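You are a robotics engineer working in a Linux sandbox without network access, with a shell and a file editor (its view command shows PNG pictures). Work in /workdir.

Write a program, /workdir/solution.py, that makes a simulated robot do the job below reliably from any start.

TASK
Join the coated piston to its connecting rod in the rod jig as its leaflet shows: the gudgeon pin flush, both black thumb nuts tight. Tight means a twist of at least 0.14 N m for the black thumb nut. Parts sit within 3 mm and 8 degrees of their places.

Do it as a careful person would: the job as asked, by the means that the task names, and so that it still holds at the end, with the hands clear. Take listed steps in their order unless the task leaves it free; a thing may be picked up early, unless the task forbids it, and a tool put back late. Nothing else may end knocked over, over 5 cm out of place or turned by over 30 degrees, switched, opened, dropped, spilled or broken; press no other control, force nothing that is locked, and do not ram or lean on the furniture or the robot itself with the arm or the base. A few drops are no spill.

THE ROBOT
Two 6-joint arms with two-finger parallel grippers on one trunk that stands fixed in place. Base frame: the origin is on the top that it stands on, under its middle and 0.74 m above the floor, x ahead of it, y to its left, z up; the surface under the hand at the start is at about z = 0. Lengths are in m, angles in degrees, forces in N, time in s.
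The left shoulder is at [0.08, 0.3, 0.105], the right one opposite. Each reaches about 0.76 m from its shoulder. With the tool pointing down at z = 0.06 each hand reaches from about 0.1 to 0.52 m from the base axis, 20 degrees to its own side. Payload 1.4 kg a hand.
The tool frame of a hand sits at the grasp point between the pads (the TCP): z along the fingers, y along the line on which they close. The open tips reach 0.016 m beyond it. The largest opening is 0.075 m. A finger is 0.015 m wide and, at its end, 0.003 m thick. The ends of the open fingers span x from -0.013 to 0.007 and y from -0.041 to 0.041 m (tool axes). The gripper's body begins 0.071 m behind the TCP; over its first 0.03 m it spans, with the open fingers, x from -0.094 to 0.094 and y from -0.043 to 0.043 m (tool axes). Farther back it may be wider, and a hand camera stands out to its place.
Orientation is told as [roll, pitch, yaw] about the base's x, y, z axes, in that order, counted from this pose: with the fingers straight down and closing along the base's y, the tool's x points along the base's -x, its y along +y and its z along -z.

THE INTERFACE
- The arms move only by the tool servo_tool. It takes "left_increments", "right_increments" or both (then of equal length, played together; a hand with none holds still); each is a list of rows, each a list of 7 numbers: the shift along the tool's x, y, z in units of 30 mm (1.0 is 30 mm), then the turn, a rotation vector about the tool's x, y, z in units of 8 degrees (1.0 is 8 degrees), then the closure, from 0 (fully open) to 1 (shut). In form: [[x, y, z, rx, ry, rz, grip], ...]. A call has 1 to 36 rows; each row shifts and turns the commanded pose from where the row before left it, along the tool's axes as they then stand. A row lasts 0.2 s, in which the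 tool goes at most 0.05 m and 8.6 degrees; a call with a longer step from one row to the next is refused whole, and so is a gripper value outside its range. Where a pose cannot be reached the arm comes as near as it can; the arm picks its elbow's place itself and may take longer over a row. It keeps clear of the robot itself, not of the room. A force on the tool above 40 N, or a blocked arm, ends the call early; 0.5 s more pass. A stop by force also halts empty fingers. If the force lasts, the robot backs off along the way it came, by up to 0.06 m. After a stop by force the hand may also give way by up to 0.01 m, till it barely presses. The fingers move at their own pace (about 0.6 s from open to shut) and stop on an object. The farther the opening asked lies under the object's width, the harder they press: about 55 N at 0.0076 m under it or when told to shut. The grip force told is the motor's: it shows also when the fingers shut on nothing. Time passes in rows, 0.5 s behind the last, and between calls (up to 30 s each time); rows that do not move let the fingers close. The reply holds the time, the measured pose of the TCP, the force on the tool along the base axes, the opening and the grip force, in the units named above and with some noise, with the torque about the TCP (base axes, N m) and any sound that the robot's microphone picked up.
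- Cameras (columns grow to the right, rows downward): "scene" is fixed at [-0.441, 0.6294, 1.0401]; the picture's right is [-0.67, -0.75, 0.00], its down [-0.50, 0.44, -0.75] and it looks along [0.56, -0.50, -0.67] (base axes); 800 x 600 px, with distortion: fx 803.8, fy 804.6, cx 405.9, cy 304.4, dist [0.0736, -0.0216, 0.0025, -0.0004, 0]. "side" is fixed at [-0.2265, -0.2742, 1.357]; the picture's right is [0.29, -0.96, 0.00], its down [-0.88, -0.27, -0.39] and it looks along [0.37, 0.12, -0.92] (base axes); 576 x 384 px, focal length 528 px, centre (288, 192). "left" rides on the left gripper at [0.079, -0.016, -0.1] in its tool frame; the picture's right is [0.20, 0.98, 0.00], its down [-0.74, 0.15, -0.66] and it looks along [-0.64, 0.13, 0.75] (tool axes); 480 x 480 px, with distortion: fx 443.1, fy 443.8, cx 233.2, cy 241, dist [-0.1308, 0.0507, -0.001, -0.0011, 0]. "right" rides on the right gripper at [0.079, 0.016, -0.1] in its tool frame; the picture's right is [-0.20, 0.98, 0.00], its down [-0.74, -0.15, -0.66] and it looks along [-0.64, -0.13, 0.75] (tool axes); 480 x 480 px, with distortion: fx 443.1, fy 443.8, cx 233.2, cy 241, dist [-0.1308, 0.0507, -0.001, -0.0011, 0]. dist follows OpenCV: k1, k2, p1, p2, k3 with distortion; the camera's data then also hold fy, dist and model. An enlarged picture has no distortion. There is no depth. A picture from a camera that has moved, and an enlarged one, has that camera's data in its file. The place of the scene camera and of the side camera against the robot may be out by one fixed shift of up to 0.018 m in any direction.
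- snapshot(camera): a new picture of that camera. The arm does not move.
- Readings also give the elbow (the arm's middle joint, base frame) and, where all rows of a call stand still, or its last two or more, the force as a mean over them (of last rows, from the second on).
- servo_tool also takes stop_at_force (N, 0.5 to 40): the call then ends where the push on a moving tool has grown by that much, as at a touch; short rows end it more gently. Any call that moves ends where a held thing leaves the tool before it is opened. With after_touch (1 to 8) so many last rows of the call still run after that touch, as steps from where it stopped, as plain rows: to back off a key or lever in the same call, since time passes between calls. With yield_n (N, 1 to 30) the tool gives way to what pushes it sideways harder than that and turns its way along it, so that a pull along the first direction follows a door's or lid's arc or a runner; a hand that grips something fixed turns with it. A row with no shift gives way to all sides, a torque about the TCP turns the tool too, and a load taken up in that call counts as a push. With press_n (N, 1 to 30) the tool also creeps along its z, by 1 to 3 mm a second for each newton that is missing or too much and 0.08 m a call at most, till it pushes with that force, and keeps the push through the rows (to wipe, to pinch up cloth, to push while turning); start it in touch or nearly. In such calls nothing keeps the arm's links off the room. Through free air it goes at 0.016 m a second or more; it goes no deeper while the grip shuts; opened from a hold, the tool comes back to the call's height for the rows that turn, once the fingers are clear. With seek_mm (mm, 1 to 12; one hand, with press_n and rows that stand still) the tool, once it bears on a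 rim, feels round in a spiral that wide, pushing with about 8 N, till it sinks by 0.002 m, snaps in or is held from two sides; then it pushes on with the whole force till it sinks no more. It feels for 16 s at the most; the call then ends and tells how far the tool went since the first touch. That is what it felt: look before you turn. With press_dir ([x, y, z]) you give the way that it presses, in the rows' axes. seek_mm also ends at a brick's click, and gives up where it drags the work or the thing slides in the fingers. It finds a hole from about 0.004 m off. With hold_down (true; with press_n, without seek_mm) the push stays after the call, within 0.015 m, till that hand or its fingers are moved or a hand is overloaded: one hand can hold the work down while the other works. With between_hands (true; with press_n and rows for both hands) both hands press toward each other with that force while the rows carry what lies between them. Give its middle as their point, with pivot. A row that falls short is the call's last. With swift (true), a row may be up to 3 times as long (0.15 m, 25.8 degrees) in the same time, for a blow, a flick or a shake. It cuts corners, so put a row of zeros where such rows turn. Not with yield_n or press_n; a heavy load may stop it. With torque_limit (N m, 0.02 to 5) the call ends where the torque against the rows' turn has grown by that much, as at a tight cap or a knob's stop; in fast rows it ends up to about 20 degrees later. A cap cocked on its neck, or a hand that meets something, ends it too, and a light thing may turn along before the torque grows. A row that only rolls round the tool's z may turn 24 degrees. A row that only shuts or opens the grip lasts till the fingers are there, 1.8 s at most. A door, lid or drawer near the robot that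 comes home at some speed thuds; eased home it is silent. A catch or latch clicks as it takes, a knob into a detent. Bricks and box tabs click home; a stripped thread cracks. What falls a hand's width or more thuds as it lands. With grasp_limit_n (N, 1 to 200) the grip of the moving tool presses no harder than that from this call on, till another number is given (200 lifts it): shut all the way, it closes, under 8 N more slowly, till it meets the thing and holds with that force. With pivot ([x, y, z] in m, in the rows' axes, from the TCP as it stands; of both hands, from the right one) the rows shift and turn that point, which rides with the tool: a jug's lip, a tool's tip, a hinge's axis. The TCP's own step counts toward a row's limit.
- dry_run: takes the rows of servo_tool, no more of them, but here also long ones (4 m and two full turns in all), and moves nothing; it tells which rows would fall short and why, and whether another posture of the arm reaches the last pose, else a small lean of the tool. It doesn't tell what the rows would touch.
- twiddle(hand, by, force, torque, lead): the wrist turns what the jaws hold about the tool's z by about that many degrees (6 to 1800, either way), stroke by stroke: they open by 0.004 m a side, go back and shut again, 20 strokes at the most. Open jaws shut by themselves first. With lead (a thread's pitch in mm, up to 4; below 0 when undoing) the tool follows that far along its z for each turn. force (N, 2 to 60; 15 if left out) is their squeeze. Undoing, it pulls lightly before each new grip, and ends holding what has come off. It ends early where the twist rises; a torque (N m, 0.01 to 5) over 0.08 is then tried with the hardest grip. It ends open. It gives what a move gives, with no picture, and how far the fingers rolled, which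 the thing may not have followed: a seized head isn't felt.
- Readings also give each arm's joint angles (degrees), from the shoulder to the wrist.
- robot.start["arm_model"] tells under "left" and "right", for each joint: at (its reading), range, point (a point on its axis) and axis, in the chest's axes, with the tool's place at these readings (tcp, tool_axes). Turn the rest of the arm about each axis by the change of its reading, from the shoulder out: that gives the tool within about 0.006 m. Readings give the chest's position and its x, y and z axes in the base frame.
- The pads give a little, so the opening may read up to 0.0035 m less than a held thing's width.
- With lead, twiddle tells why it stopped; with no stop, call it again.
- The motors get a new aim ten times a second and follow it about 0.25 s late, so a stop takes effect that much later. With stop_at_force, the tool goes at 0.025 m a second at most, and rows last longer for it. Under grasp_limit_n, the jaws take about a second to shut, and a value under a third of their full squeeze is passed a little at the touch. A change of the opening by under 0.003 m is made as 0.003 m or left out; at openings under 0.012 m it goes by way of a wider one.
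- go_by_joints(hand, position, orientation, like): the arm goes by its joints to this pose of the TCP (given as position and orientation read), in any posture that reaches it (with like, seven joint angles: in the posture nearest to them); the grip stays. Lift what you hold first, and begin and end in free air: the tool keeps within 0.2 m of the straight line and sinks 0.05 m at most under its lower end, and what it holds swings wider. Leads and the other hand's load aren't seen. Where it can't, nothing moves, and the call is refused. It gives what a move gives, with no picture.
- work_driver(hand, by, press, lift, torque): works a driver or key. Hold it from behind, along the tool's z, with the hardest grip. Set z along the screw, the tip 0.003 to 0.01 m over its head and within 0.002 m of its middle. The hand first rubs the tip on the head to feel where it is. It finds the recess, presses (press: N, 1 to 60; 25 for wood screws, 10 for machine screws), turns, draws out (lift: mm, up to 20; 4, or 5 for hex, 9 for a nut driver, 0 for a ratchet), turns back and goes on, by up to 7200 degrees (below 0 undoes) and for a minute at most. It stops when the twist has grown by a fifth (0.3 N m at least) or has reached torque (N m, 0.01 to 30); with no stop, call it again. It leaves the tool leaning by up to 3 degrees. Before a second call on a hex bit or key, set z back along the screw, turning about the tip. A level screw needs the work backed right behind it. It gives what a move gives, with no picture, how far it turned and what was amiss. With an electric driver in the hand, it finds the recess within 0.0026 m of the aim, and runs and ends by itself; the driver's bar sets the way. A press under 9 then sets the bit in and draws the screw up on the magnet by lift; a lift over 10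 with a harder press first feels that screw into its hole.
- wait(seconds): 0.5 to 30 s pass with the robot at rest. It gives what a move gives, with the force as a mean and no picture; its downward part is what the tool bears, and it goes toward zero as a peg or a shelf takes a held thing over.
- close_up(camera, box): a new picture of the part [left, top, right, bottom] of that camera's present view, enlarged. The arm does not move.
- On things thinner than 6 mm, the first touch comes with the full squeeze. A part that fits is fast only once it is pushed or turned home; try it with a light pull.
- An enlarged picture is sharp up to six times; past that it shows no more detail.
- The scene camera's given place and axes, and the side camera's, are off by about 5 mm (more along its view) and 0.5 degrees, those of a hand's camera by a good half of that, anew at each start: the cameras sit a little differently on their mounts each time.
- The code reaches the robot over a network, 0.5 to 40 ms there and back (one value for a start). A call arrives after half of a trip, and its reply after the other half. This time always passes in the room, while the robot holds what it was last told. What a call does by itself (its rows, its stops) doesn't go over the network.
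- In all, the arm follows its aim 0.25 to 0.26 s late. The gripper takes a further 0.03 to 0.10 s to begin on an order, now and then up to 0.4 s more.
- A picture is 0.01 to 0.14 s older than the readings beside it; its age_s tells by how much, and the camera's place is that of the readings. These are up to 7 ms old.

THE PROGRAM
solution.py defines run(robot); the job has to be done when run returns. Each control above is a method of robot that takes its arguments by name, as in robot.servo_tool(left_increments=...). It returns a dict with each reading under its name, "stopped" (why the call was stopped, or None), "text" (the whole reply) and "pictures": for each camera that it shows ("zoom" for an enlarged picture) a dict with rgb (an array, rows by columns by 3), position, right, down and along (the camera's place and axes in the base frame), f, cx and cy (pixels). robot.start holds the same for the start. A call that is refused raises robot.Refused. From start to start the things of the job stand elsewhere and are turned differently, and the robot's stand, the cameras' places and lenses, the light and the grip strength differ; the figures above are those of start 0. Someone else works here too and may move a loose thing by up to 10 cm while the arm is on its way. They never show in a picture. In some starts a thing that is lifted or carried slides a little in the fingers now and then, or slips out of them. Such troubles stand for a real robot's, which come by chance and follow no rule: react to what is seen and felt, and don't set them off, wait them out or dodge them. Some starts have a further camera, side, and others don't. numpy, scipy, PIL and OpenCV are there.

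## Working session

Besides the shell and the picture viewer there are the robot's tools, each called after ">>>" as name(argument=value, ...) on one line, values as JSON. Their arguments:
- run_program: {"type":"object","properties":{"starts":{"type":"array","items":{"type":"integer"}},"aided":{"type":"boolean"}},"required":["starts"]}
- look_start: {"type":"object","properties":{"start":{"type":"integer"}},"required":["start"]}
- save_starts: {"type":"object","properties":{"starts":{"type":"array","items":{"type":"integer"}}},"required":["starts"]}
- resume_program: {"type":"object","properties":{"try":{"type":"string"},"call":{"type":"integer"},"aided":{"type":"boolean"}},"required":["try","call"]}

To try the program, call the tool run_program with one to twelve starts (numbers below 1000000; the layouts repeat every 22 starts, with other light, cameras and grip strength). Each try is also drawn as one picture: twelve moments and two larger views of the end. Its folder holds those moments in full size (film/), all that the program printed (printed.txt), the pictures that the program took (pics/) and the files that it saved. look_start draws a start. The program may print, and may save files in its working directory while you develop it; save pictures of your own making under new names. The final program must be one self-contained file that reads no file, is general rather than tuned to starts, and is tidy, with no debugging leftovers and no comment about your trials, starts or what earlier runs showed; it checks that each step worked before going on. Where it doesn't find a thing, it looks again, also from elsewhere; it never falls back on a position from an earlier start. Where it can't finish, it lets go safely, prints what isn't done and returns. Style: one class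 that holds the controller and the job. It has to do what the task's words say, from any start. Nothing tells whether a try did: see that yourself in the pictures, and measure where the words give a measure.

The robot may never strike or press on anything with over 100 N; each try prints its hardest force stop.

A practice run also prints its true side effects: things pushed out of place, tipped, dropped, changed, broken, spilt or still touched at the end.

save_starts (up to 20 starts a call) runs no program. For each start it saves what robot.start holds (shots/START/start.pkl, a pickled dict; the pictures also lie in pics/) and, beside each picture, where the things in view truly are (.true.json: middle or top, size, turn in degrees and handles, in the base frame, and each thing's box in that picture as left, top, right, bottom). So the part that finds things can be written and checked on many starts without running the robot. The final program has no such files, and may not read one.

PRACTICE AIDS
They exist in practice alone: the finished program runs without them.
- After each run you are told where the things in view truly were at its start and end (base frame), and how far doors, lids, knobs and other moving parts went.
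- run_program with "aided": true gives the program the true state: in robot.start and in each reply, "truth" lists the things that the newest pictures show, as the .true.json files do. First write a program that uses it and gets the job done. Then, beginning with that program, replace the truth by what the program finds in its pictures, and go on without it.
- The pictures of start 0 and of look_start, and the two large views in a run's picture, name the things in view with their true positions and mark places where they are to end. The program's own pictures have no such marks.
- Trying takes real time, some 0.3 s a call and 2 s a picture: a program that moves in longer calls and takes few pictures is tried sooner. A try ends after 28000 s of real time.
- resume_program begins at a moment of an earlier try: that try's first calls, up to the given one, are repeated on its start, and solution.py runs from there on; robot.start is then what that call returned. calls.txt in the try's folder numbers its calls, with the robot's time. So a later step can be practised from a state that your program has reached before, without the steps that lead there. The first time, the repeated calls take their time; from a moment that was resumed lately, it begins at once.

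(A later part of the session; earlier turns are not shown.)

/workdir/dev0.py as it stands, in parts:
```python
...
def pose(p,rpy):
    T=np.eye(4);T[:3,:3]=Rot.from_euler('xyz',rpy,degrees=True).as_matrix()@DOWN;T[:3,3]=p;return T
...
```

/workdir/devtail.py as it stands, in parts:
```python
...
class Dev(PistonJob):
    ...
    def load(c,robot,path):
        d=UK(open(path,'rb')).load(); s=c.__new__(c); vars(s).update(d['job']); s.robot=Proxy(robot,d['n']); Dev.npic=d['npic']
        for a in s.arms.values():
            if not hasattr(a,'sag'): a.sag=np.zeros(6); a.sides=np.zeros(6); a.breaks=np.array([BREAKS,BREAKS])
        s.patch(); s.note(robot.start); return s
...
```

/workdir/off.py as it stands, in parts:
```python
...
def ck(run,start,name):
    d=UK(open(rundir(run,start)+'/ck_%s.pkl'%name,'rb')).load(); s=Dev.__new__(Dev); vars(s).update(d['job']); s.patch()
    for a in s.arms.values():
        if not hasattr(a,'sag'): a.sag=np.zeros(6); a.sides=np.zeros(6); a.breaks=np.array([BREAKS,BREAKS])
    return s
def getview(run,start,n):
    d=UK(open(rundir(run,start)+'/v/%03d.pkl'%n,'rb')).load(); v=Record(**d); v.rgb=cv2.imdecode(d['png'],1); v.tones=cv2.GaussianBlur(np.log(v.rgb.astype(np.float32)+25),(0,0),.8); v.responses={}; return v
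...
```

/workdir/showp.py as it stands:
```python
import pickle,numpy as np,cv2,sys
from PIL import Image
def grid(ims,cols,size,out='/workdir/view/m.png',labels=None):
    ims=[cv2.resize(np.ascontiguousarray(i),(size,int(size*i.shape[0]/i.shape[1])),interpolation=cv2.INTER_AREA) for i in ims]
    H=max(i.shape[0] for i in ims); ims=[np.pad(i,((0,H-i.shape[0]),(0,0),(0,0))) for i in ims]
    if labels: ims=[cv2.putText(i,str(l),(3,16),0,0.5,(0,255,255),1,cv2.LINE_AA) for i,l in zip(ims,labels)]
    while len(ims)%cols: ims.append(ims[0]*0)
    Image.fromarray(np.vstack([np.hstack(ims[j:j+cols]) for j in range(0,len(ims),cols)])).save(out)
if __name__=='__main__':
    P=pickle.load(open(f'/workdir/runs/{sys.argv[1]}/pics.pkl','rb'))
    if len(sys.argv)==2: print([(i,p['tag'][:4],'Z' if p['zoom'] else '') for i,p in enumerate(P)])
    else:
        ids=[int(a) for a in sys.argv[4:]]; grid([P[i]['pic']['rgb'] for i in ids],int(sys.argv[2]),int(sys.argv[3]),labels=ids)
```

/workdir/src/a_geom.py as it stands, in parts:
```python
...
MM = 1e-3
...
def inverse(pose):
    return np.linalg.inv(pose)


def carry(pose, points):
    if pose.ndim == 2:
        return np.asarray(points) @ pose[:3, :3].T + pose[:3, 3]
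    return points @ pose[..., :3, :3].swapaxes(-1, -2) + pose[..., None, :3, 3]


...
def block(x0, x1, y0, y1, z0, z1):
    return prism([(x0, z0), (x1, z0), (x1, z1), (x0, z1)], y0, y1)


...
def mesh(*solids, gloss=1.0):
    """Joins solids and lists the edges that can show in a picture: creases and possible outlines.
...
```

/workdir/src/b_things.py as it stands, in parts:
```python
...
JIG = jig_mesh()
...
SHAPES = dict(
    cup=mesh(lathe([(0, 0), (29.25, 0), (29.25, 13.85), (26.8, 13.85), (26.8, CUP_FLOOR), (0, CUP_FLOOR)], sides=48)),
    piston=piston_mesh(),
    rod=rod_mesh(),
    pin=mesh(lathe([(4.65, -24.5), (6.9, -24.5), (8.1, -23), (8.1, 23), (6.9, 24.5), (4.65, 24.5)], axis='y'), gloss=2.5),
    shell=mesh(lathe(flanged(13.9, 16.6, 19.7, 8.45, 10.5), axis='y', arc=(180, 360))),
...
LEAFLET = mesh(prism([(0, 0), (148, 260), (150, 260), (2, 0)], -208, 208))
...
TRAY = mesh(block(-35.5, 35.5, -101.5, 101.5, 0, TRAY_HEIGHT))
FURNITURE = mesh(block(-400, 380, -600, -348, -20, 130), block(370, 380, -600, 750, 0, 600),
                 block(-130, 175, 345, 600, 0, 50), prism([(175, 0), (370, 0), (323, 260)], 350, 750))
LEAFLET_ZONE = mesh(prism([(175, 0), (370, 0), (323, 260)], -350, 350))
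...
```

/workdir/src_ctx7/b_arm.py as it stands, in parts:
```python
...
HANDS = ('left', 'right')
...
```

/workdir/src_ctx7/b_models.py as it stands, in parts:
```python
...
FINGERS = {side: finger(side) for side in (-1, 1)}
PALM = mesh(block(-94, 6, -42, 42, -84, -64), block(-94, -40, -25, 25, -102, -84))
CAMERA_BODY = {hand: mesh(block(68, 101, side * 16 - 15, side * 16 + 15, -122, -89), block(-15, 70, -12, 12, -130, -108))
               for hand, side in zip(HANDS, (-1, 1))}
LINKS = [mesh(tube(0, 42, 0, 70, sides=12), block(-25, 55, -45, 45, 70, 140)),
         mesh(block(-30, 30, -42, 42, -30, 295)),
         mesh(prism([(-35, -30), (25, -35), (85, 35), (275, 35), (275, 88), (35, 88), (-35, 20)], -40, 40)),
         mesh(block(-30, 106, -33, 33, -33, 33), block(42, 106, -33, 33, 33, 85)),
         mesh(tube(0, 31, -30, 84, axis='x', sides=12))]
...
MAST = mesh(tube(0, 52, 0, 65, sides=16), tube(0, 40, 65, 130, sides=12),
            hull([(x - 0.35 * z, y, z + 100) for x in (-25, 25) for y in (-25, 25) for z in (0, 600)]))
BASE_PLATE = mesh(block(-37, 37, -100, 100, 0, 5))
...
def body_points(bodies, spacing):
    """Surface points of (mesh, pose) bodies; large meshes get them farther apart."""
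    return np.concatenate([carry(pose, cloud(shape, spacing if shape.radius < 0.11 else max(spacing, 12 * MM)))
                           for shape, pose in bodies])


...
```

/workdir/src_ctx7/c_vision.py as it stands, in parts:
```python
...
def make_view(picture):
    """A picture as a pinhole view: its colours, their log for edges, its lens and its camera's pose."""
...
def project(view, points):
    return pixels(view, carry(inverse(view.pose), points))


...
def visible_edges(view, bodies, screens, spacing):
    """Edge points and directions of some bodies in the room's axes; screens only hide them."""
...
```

```bash
cd /workdir; cat > t62.py <<'EOF'
from off import *
print([ (p.kind,p.pose[:3,3]*1e3) for p in ck(25,3,'survey').parts if p.kind=='pin'])
P=pickle.load(open('runs/026_start5/pulses.pkl','rb'))
j=ck(26,5,'lower_shell')
v=getview(26,5,297); sc=getview(26,5,1)
for sh,T in v.screens:
    k=[i for i,m in enumerate(LINKS) if len(m.points)==len(sh.points) and np.allclose(m.points,sh.points)]
    if k and T[1,3]<-.1: print(k,T[:3,3]*1e3)
print(j.jig.pose[:3,3], {k:(b[:3,3]*1e3) for k,(a,b) in j.room.items()})
im=cv2.cvtColor(cv2.imread(sorted(glob.glob('runs/026_start5/film/*'))[4]),cv2.COLOR_BGR2RGB)
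s=sc.rgb.copy(); sc.screens=[]
for u,w in project(sc,visible_edges(sc,[b for b in v.screens if b[1][1,3]<-.1]+[j.room['furniture']],[],4)[0]): cv2.circle(s,(int(u),int(w)),1,(0,255,0),-1)
grid([s[:450,330:780],getview(26,5,297).rgb],2,600)
EOF
python t62.py; sed -n 17,37p src/b_models.py
```

```text
[('pin', array([ 546.43, -390.77,    8.44]))]
[0] [  70.97 -295.44   -0.52]
[1] [  82.06 -312.09  104.48]
[2] [  98.1  -336.19  366.89]
[3] [ 225.76 -527.93  264.09]
[4] [ 212.34 -507.77  194.16]
[ 0.35 -0.2   0.  ] {'furniture': array([ 354.03, -204.44,    0.  ]), 'leaflet': array([ 510.97, -282.39,    2.61])}
CAMERA_BODY = {hand: mesh(block(68, 101, side * 16 - 15, side * 16 + 15, -122, -89), block(-15, 70, -12, 12, -130, -108))
               for hand, side in zip(HANDS, (-1, 1))}
LINKS = [mesh(tube(0, 42, 0, 70, sides=12), block(-25, 55, -45, 45, 70, 140)),
         mesh(block(-30, 30, -42, 42, -30, 295)),
         mesh(prism([(-35, -30), (25, -35), (85, 35), (275, 35), (275, 88), (35, 88), (-35, 20)], -40, 40)),
         mesh(block(-30, 106, -33, 33, -33, 33), block(42, 106, -33, 33, 33, 85)),
         mesh(tube(0, 31, -30, 84, axis='x', sides=12))]


def hand_bodies(tool, opening):
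    return [(FINGERS[side], tool @ frame((0, side * opening / 2, 0))) for side in (-1, 1)] + [(PALM, tool)]


def arm_bodies(hand, base, joints, opening):
    frames = link_frames(base, joints)
    return list(zip(LINKS, frames)) + [(CAMERA_BODY[hand], frames[-1])] + hand_bodies(frames[-1], opening)


MAST = mesh(tube(0, 52, 0, 65, sides=16), tube(0, 40, 65, 130, sides=12),
            hull([(x - 0.35 * z, y, z + 100) for x in (-25, 25) for y in (-25, 25) for z in (0, 600)]))
BASE_PLATE = mesh(block(-37, 37, -100, 100, 0, 5))
```

View /workdir/view/m.png

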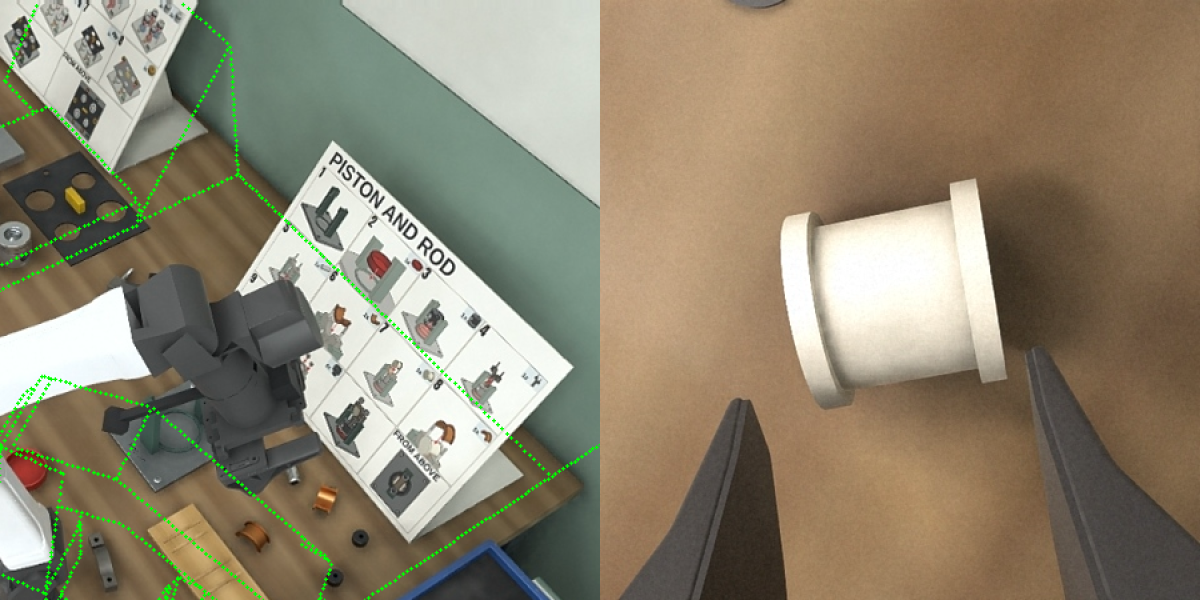

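```bash
cd /workdir; cat > t63.py <<'EOF'
from off import *
from PIL import Image
ims=[]
for st in (5,6,3,1,4,7):
    j=ck(26,st,'survey'); d=pickle.load(open('shots/%d/start.pkl'%st,'rb')); v=make_view(d['pictures']['scene']); v.screens=[]
    s=v.rgb.copy()
    for u,w in project(v,visible_edges(v,[(mesh(block(-400,380,-600,-348,-20,130)),j.jig.pose)],[],6)[0]): cv2.circle(s,(int(u),int(w)),1,(0,255,0),-1)
    ims.append(s[:400,400:800]); print(st,j.jig.pose[:2,3],v.pose[:3,3],list(d['pictures']))
grid(ims,3,420)
EOF
python t63.py
```

```text
5 [ 0.35 -0.2 ] [-0.15 -0.81  1.18] ['scene', 'right', 'left', 'side']
6 [ 0.31 -0.09] [-0.47  0.53  1.  ] ['scene', 'right', 'left', 'side']
3 [ 0.33 -0.11] [-0.2  -0.6   0.77] ['scene', 'right', 'left', 'side']
1 [ 0.28 -0.06] [-0.15  0.36  0.85] ['scene', 'right', 'left', 'side']
4 [ 0.29 -0.05] [-0.14  0.4   0.9 ] ['scene', 'right', 'left', 'side']
7 [ 0.28 -0.06] [-0.23  0.66  0.98] ['scene', 'right', 'left', 'side']
```

View /workdir/view/m.png

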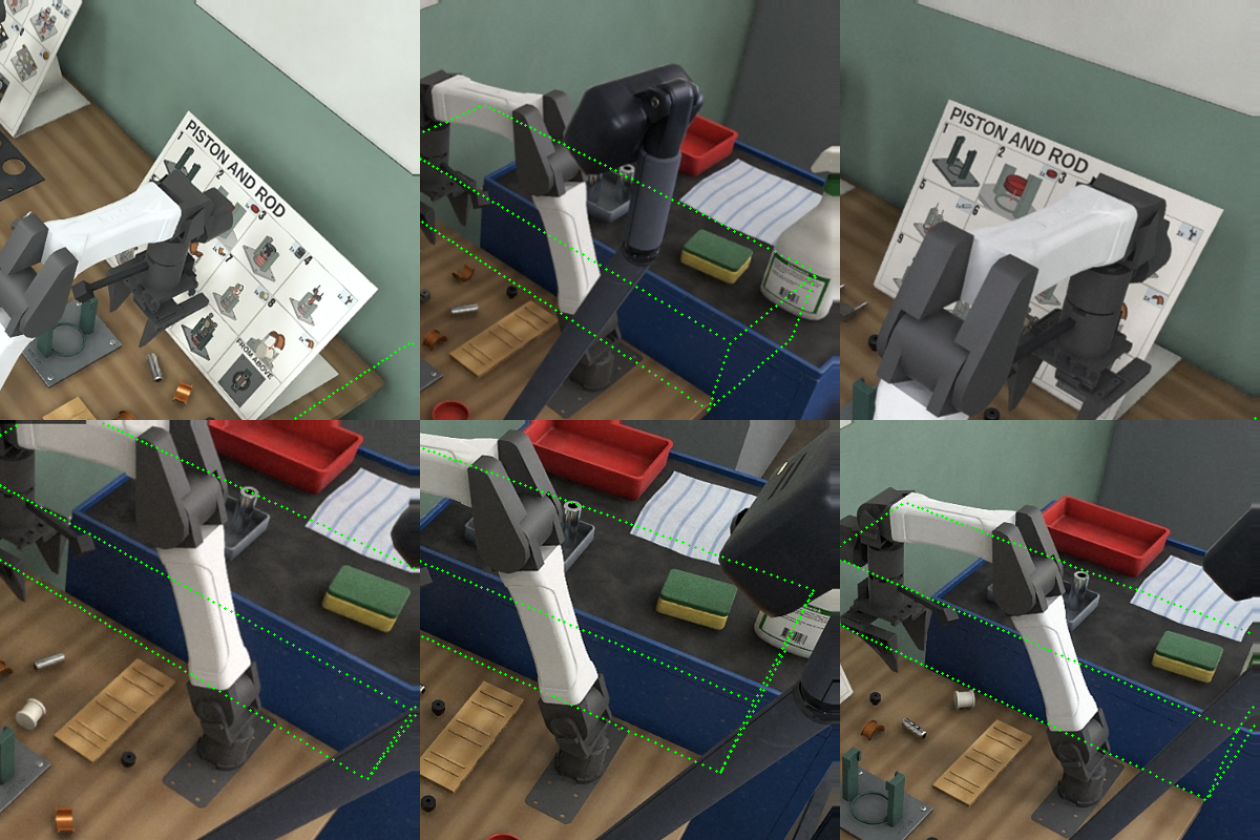

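```bash
cd /workdir; cat > t64.py <<'EOF'
from off import *
def name(sh):
    for n,m in [('link%d'%i,m) for i,m in enumerate(LINKS)]+[('palm',PALM),('f-',FINGERS[-1]),('f+',FINGERS[1]),('camL',CAMERA_BODY['left']),('camR',CAMERA_BODY['right']),('mast',MAST),('plate',BASE_PLATE),('jig',JIG),('leaflet',LEAFLET),('zone',LEAFLET_ZONE),('furn',FURNITURE),('tray',TRAY)]+list(SHAPES.items()):
        if m.points.shape==sh.points.shape and np.allclose(m.points,sh.points): return n
def near(run,st,n,hand,ckn):
    j=ck(run,st,ckn); v=getview(run,st,n); S=[(name(sh),sh,T) for sh,T in v.screens]; k=[i for i,b in enumerate(S) if b[0]=='link0'][HANDS.index(hand)]; me=S[k:k+8]; me=[b for b in me if b[0]!='link0' or b is me[0]]
    me.append(('cam',CAMERA_BODY[hand],[b for b in me if b[0]=='palm'][0][2]))
    others=me[:2]+[(name(sh),sh,T) for sh,T in list(v.things)+list(j.room.values())]+S[:3]; out=[]
    for a,sh,T in me[2:]:
        tr=cKDTree(body_points([(sh,T)],3*MM))
        for b,s2,T2 in others:
            if (a,b)==('link2','link1'): continue
            P=body_points([(s2,T2)],3*MM); d=tr.query(P,distance_upper_bound=.05)[0]
            if d.min()<.04: out.append((round(d.min()*1e3,1),a,b,(P[d.argmin()]*1e3).round(),(carry(inverse(T),P[d.argmin()])*1e3).round()))
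    print(run,st,n); [print('  ',*o) for o in sorted(out,key=lambda o:o[0])[:5]]
near(26,5,297,'right','lower_shell'); near(26,5,305,'right','lower_shell'); near(26,6,413,'right','near_nut'); near(26,1,92,'left','piston')
for l in open('runs/026_start5/calls.txt'):
    if 'blocked' in l: print(l[:300]); break
EOF
python t64.py
```

```text
26 5 297
   2.4 palm furn [ 191. -553.  100.] [-96. -43. -83.]
   6.9 link3 furn [ 239. -571.  130.] [112. -13.  85.]
   11.4 f- furn [ 184. -553.   79.] [-99. -27. -62.]
   31.1 link4 furn [ 194. -553.  124.] [ 60. -37.  49.]
   33.1 cam link1 [ 111. -338.  169.] [133.  32. -79.]
26 5 305
   6.4 link3 furn [ 239. -571.  130.] [112. -25.  85.]
   7.3 palm furn [ 196. -553.   98.] [-97. -49. -83.]
   14.9 f- furn [ 184. -553.   79.] [-95. -37. -62.]
   32.7 cam link1 [ 112. -335.  166.] [133.  32. -83.]
   35.0 link4 furn [ 215. -553.  128.] [ 51. -30.  58.]
26 6 413
   6.6 palm cap [309. -98. 137.] [-98.  42. -58.]
   7.4 palm shell [ 308. -100.  134.] [-94.  42. -57.]
   8.9 palm spool [ 308. -105.  130.] [-88.  42. -55.]
   9.2 f+ spool [ 311. -105.  129.] [-88.  24. -54.]
   9.9 f+ shell [ 308. -100.  134.] [-94.  27. -57.]
26 1 92
   1.1 palm leaflet [507. 106.  93.] [-93.  41. -64.]
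   1.2 f+ leaflet [504. 123.  93.] [-86.  21. -64.]
   9.5 link3 leaflet [546.  64. 157.] [112.  38.  90.]
   23.2 f- leaflet [500.  28.  75.] [-103.   -1.  -46.]
   31.5 link4 leaflet [508.  83.  96.] [100.  34.  47.]
```

```bash
cd /workdir; sed -n '/PICK shell upper/,/TROUBLE the cap did/p' runs/026_start4/log.txt | sed -n '/thread journal/,$p' | grep -v "^  #[0-9]* r\|watcher" | sed 's/ jig [0-9/]* [0-9.]*//; s/ cup [0-9/]* [0-9.]*//; s/ pis [0-9/]* [0-9.]*//' | cut -c1-150 | head -75
```

```text
 thread journal 8.0
  settle True 2 4.1 -> [-0.69  0.45 -0.21 | 0.21  0.31  0.29] F [-0.8, -1.9, -0.3]
  #292 l [ 0.05 -0.13 11.26 |-0.14 -0.29 -0.20]  rod 58/548 0.2 she 71/94 0.3 spo 63/245 1.6 she 71/299 0.5
  settle True 4 1.8 -> [-0.26 -0.12 -0.09 | 0.49  0.17  0.18] F [-0.9, -1.7, -1.4]
  #294 l [ 0.38 -0.23  9.41 |-0.51 -0.11 -0.20]  rod 56/571 0.1 she 73/96 0.2 spo 75/238 1.3 she 72/286 0.2
  settle False 6 3.8 -> [-0.03  0.85  0.94 | 1.15  0.11  0.47] F [-0.4, 0.1, -2.3]
  #296 l [ 0.46 -0.76  4.65 |-1.14 -0.23 -0.57]  rod 56/598 0.1 she 69/119 0.8 spo 82/204 0.6 she 71/271 0.2
 through
  grip right 27.0 -> 27.3 0.0
  #297 l [-0.07  0.15  0.28 | 1.35 -0.77 -0.43]  rod 56/630 0.3 she 74/76 2.4 spo 82/181 0.7 she 73/233 1.6
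  #299 l [ 0.73  0.79  0.37 | 1.63 -1.31 -0.22]  rod 57/625 0.2 she 74/55 0.3 spo 80/139 0.3 she 74/232 2.5
STEP upper shell True 
           [ 0.10 -0.17  0.06 | 0.03 -0.02  0.03]
     piston      [ 0.50 -0.55  0.09 |-0.03  0.07 -1.00]
     rod         [ 0.66 -0.00  0.30 | 0.18 -1.36 -0.30]
     gudgeon pin [ 0.03 -0.44 -0.02 |-0.06  0.01 -0.40]
     lower shell [-1.03 -0.64  0.01 |-0.07 -1.97 -0.62]
     journal     [-1.09 -1.52  0.14 | 0.38  0.85 -0.44]
     upper shell [ 0.17  0.00  0.76 | 1.50 -1.46  0.07]
CHECKPOINT upper shell call 805 t 1128.3 cpu 192
PICK cap cap right 19.1 at [408.48 -32.73   0.06] tilts [24, 26] tcp [23.65  0.   20.33] z [ 0.42  0.   -0.91] x [-0.91  0.   -0.42] way [0. 0. 1.] cp
  grip right 25.6 -> 24.6 0.1
  settle True 5 3.0 -> [-0.44 -0.69  0.57 | 0.65  0.18  0.19] F [-2.5, -0.5, -1.3]
  settle True 4 7.0 -> [-0.04 -0.03 -0.87 | 0.21 -0.39  0.18] F [1.9, 0.9, -0.3]
  settle True 1 0.9 -> [ 0.35  0.41  0.07 | 0.18 -0.28  0.16] F [-0.1, 0.7, -0.5]
  grip right 0.0 -> 15.2 33.8
  #307 l [-5.17  1.45 41.47 |-0.17  0.70  0.67]  rod 53/380 0.4 she 57/31 0.8 spo 74/139 3.1 she 69/215 2.3 cap 69/275 1.8
  settle True 2 5.4 -> [-0.43 -0.61 -0.14 |-0.08  0.01  0.02] F [-1.7, -0.5, -2.5]
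  #309 l [ 0.75  0.53 41.81 | 0.18 -0.03 -0.08]  rod 53/373 0.1 she 56/38 0.3 spo 76/127 0.3 she 67/218 0.4 cap 68/281 1.0
  #311 l [ 0.13 -0.79 35.73 |-0.18  0.16 -0.18]  rod 54/385 0.1 she 58/37 0.3 spo 77/125 0.4 she 71/219 0.4 cap 67/275 0.2
  #313 l [ 0.40 -0.67 36.13 |-0.14  0.11 -0.01]  rod 54/253 2.6 she 62/27 1.7 spo 66/91 0.9 !she 30/133 2.4 cap 63/281 3.2
 thread rod 29.55
  settle True 2 4.1 -> [ 0.09  0.05  0.39 | 0.34 -0.75  0.23] F [-1.7, 0.2, -2.8]
  #315 l [-0.44 -0.10 31.94 |-0.37  0.70 -0.05]  rod 57/241 0.3 she 61/30 1.0 spo 67/97 0.1 !she 29/134 2.4 cap 61/289 0.6
  settle True 13 1.1 -> [-0.02  0.16  0.00 | 0.16 -0.38  0.13] F [-0.3, 0.1, -1.8]
  #317 l [ 0.20 -0.31 31.06 |-0.20  0.43 -0.20]  rod 57/226 0.5 she 53/27 0.4 spo 66/91 0.3 !she 33/132 0.8 cap 57/291 0.3
  settle True 5 3.9 -> [ 0.03 -0.30  0.14 |-0.02 -0.43  0.12] F [0.1, -1.2, -2.0]
  #319 l [-0.07  0.25 26.99 |-0.05  0.35 -0.17]  rod 57/234 0.3 she 61/29 0.2 spo 64/104 0.3 !she 34/117 0.9 cap 60/296 0.3
 through
  settle True 1 4.0 -> [-0.08 -0.10  0.29 | 0.11 -0.41  0.21] F [-1.4, -2.0, -3.9]
  #321 l [ 0.18  0.37 22.57 |-0.27  0.35 -0.02]  rod 57/234 0.2 she 59/27 0.2 spo 63/93 0.3 !she 40/95 1.5 cap 60/297 0.4
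  settle True 1 4.0 -> [-0.25 -0.17 -0.38 | 0.37 -0.45  0.07] F [-2.0, -2.4, -3.4]
  #323 l [-0.35  0.27 19.08 |-0.40  0.43  0.12]  rod 58/234 0.1 she 56/29 0.3 spo 64/102 0.2 she 44/98 1.2 cap 61/302 0.5
  settle True 1 4.0 -> [ 0.11 -0.37 -0.91 | 0.47 -0.33 -0.11] F [-2.8, -2.6, -4.1]
  #325 l [-0.21  0.18 15.95 |-0.58  0.29  0.13]  rod 55/243 0.1 she 59/27 0.1 spo 61/95 0.3 she 44/96 0.5 cap 60/307 0.6
  settle True 1 4.0 -> [-0.16 -0.01 -0.77 | 0.74 -0.20 -0.11] F [-0.5, -1.4, -2.2]
  #327 l [ 1.07 -0.74 12.33 |-0.60 -0.18  0.23]  rod 49/282 0.5 she 64/25 0.4 spo 64/93 0.1 she 45/77 0.9 cap 57/278 0.9
  settle True 8 4.2 -> [-0.15 -0.47  0.04 | 0.24 -0.83  0.08] F [-0.5, 1.1, -1.6]
  #329 l [-0.52  0.44  8.60 |-0.18  1.16 -0.34]  rod 51/311 0.4 she 65/24 0.4 spo 65/94 0.1 she 43/63 1.3 cap 58/255 1.6
  settle False 1 4.1 -> [ 0.35 -0.44 -3.94 | 0.51 -0.78  0.13] F [3.4, 1.3, 3.5]
  SHOVE [0.   0.46 0.4  0.25 0.05 0.  ] left [ 0.78 -0.24 -3.81 |-0.50  0.17  0.11] F [0.1, -0.2, 0.9]
  #331 l [-0.90  0.63  8.68 | 0.52  0.03  0.10]  rod 50/301 0.2 she 69/30 0.6 spo 69/91 0.2 she 48/66 0.7 cap 59/262 0.5
  settle False 8 4.2 -> [-0.72 -0.58 -3.64 | 0.14 -0.09 -0.09] F [-0.7, -0.7, 0.6]
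  SHOVE [ 0.    0.92  0.81  0.56  0.1  -0.  ] left [ 0.22 -0.30 -3.70 |-0.71  0.47  0.04] F [-2.3, -3.1, -0.6]
  #333 l [-0.74  0.54  8.59 | 0.83  0.21  0.04]  rod 51/292 0.2 she 72/37 0.4 spo 71/103 0.2 she 47/83 5.4 cap 57/256 0.4
  settle False 8 4.1 -> [-0.65 -0.03 -3.78 |-0.08 -0.13 -0.02] F [-2.3, -2.5, -2.2]
  SHOVE [ 0.    1.38  1.22  0.91  0.18 -0.02] left [ 0.06 -0.54 -3.76 |-0.47  0.18  0.01] F [-1.0, -1.7, 0.6]
  #335 l [-0.53  0.47  8.59 | 0.63  0.41 -0.13]  rod 53/287 0.2 she 68/27 0.7 spo 69/102 0.3 she 64/87 1.4 cap 59/249 0.2
  settle False 8 4.1 -> [-0.05 -0.71 -3.85 | 0.30 -0.01 -0.02] F [-1.8, -2.9, -2.5]
  SHOVE [0.   1.84 1.63 1.23 0.37 0.02] left [ 0.73 -0.49 -3.51 |-0.53  0.32 -0.03] F [-2.3, -1.9, 0.2]
  #337 l [-0.39  0.46  8.55 | 0.63  0.38 -0.10]  rod 52/297 0.1 she 66/27 0.3 spo 70/109 0.1 she 67/85 0.6 cap 59/246 0.3
  settle False 8 4.1 -> [-0.50 -0.41 -4.00 |-0.32 -0.57  0.12] F [-0.6, 0.2, -0.4]
  SHOVE [ 0.    2.3   2.05  1.63  0.4  -0.02] left [-0.01 -0.02 -3.39 |-0.73  0.60  0.05] F [-2.7, -5.4, -4.3]
  #339 l [ 0.03  0.33  8.64 | 0.78  0.99 -0.01]  rod 51/295 0.3 she 61/32 0.4 spo 71/115 0.3 she 66/87 0.9 cap 59/247 0.4
TROUBLE the cap did not go home
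```

```bash
cd /workdir && wc -l src/*.py && cat build.sh
```

```text
   192 src/a_geom.py
   124 src/b_arm.py
    67 src/b_models.py
   211 src/b_things.py
   157 src/c_find.py
   209 src/c_vision.py
   282 src/f_move.py
   253 src/g_look.py
   107 src/h_parts.py
   525 src/i_hands.py
  2127 total
#!/bin/bash
# usage: build.sh [dev tail file]
cd /workdir
if [ -n "$1" ]; then T="devtail.py $1"; else T=src/z_run.py; fi
cat src/a_*.py src/b_arm.py src/b_models.py src/b_things.py src/c_vision.py src/c_find.py src/[d-y]_*.py $T > solution.py; python -c "import solution"
```

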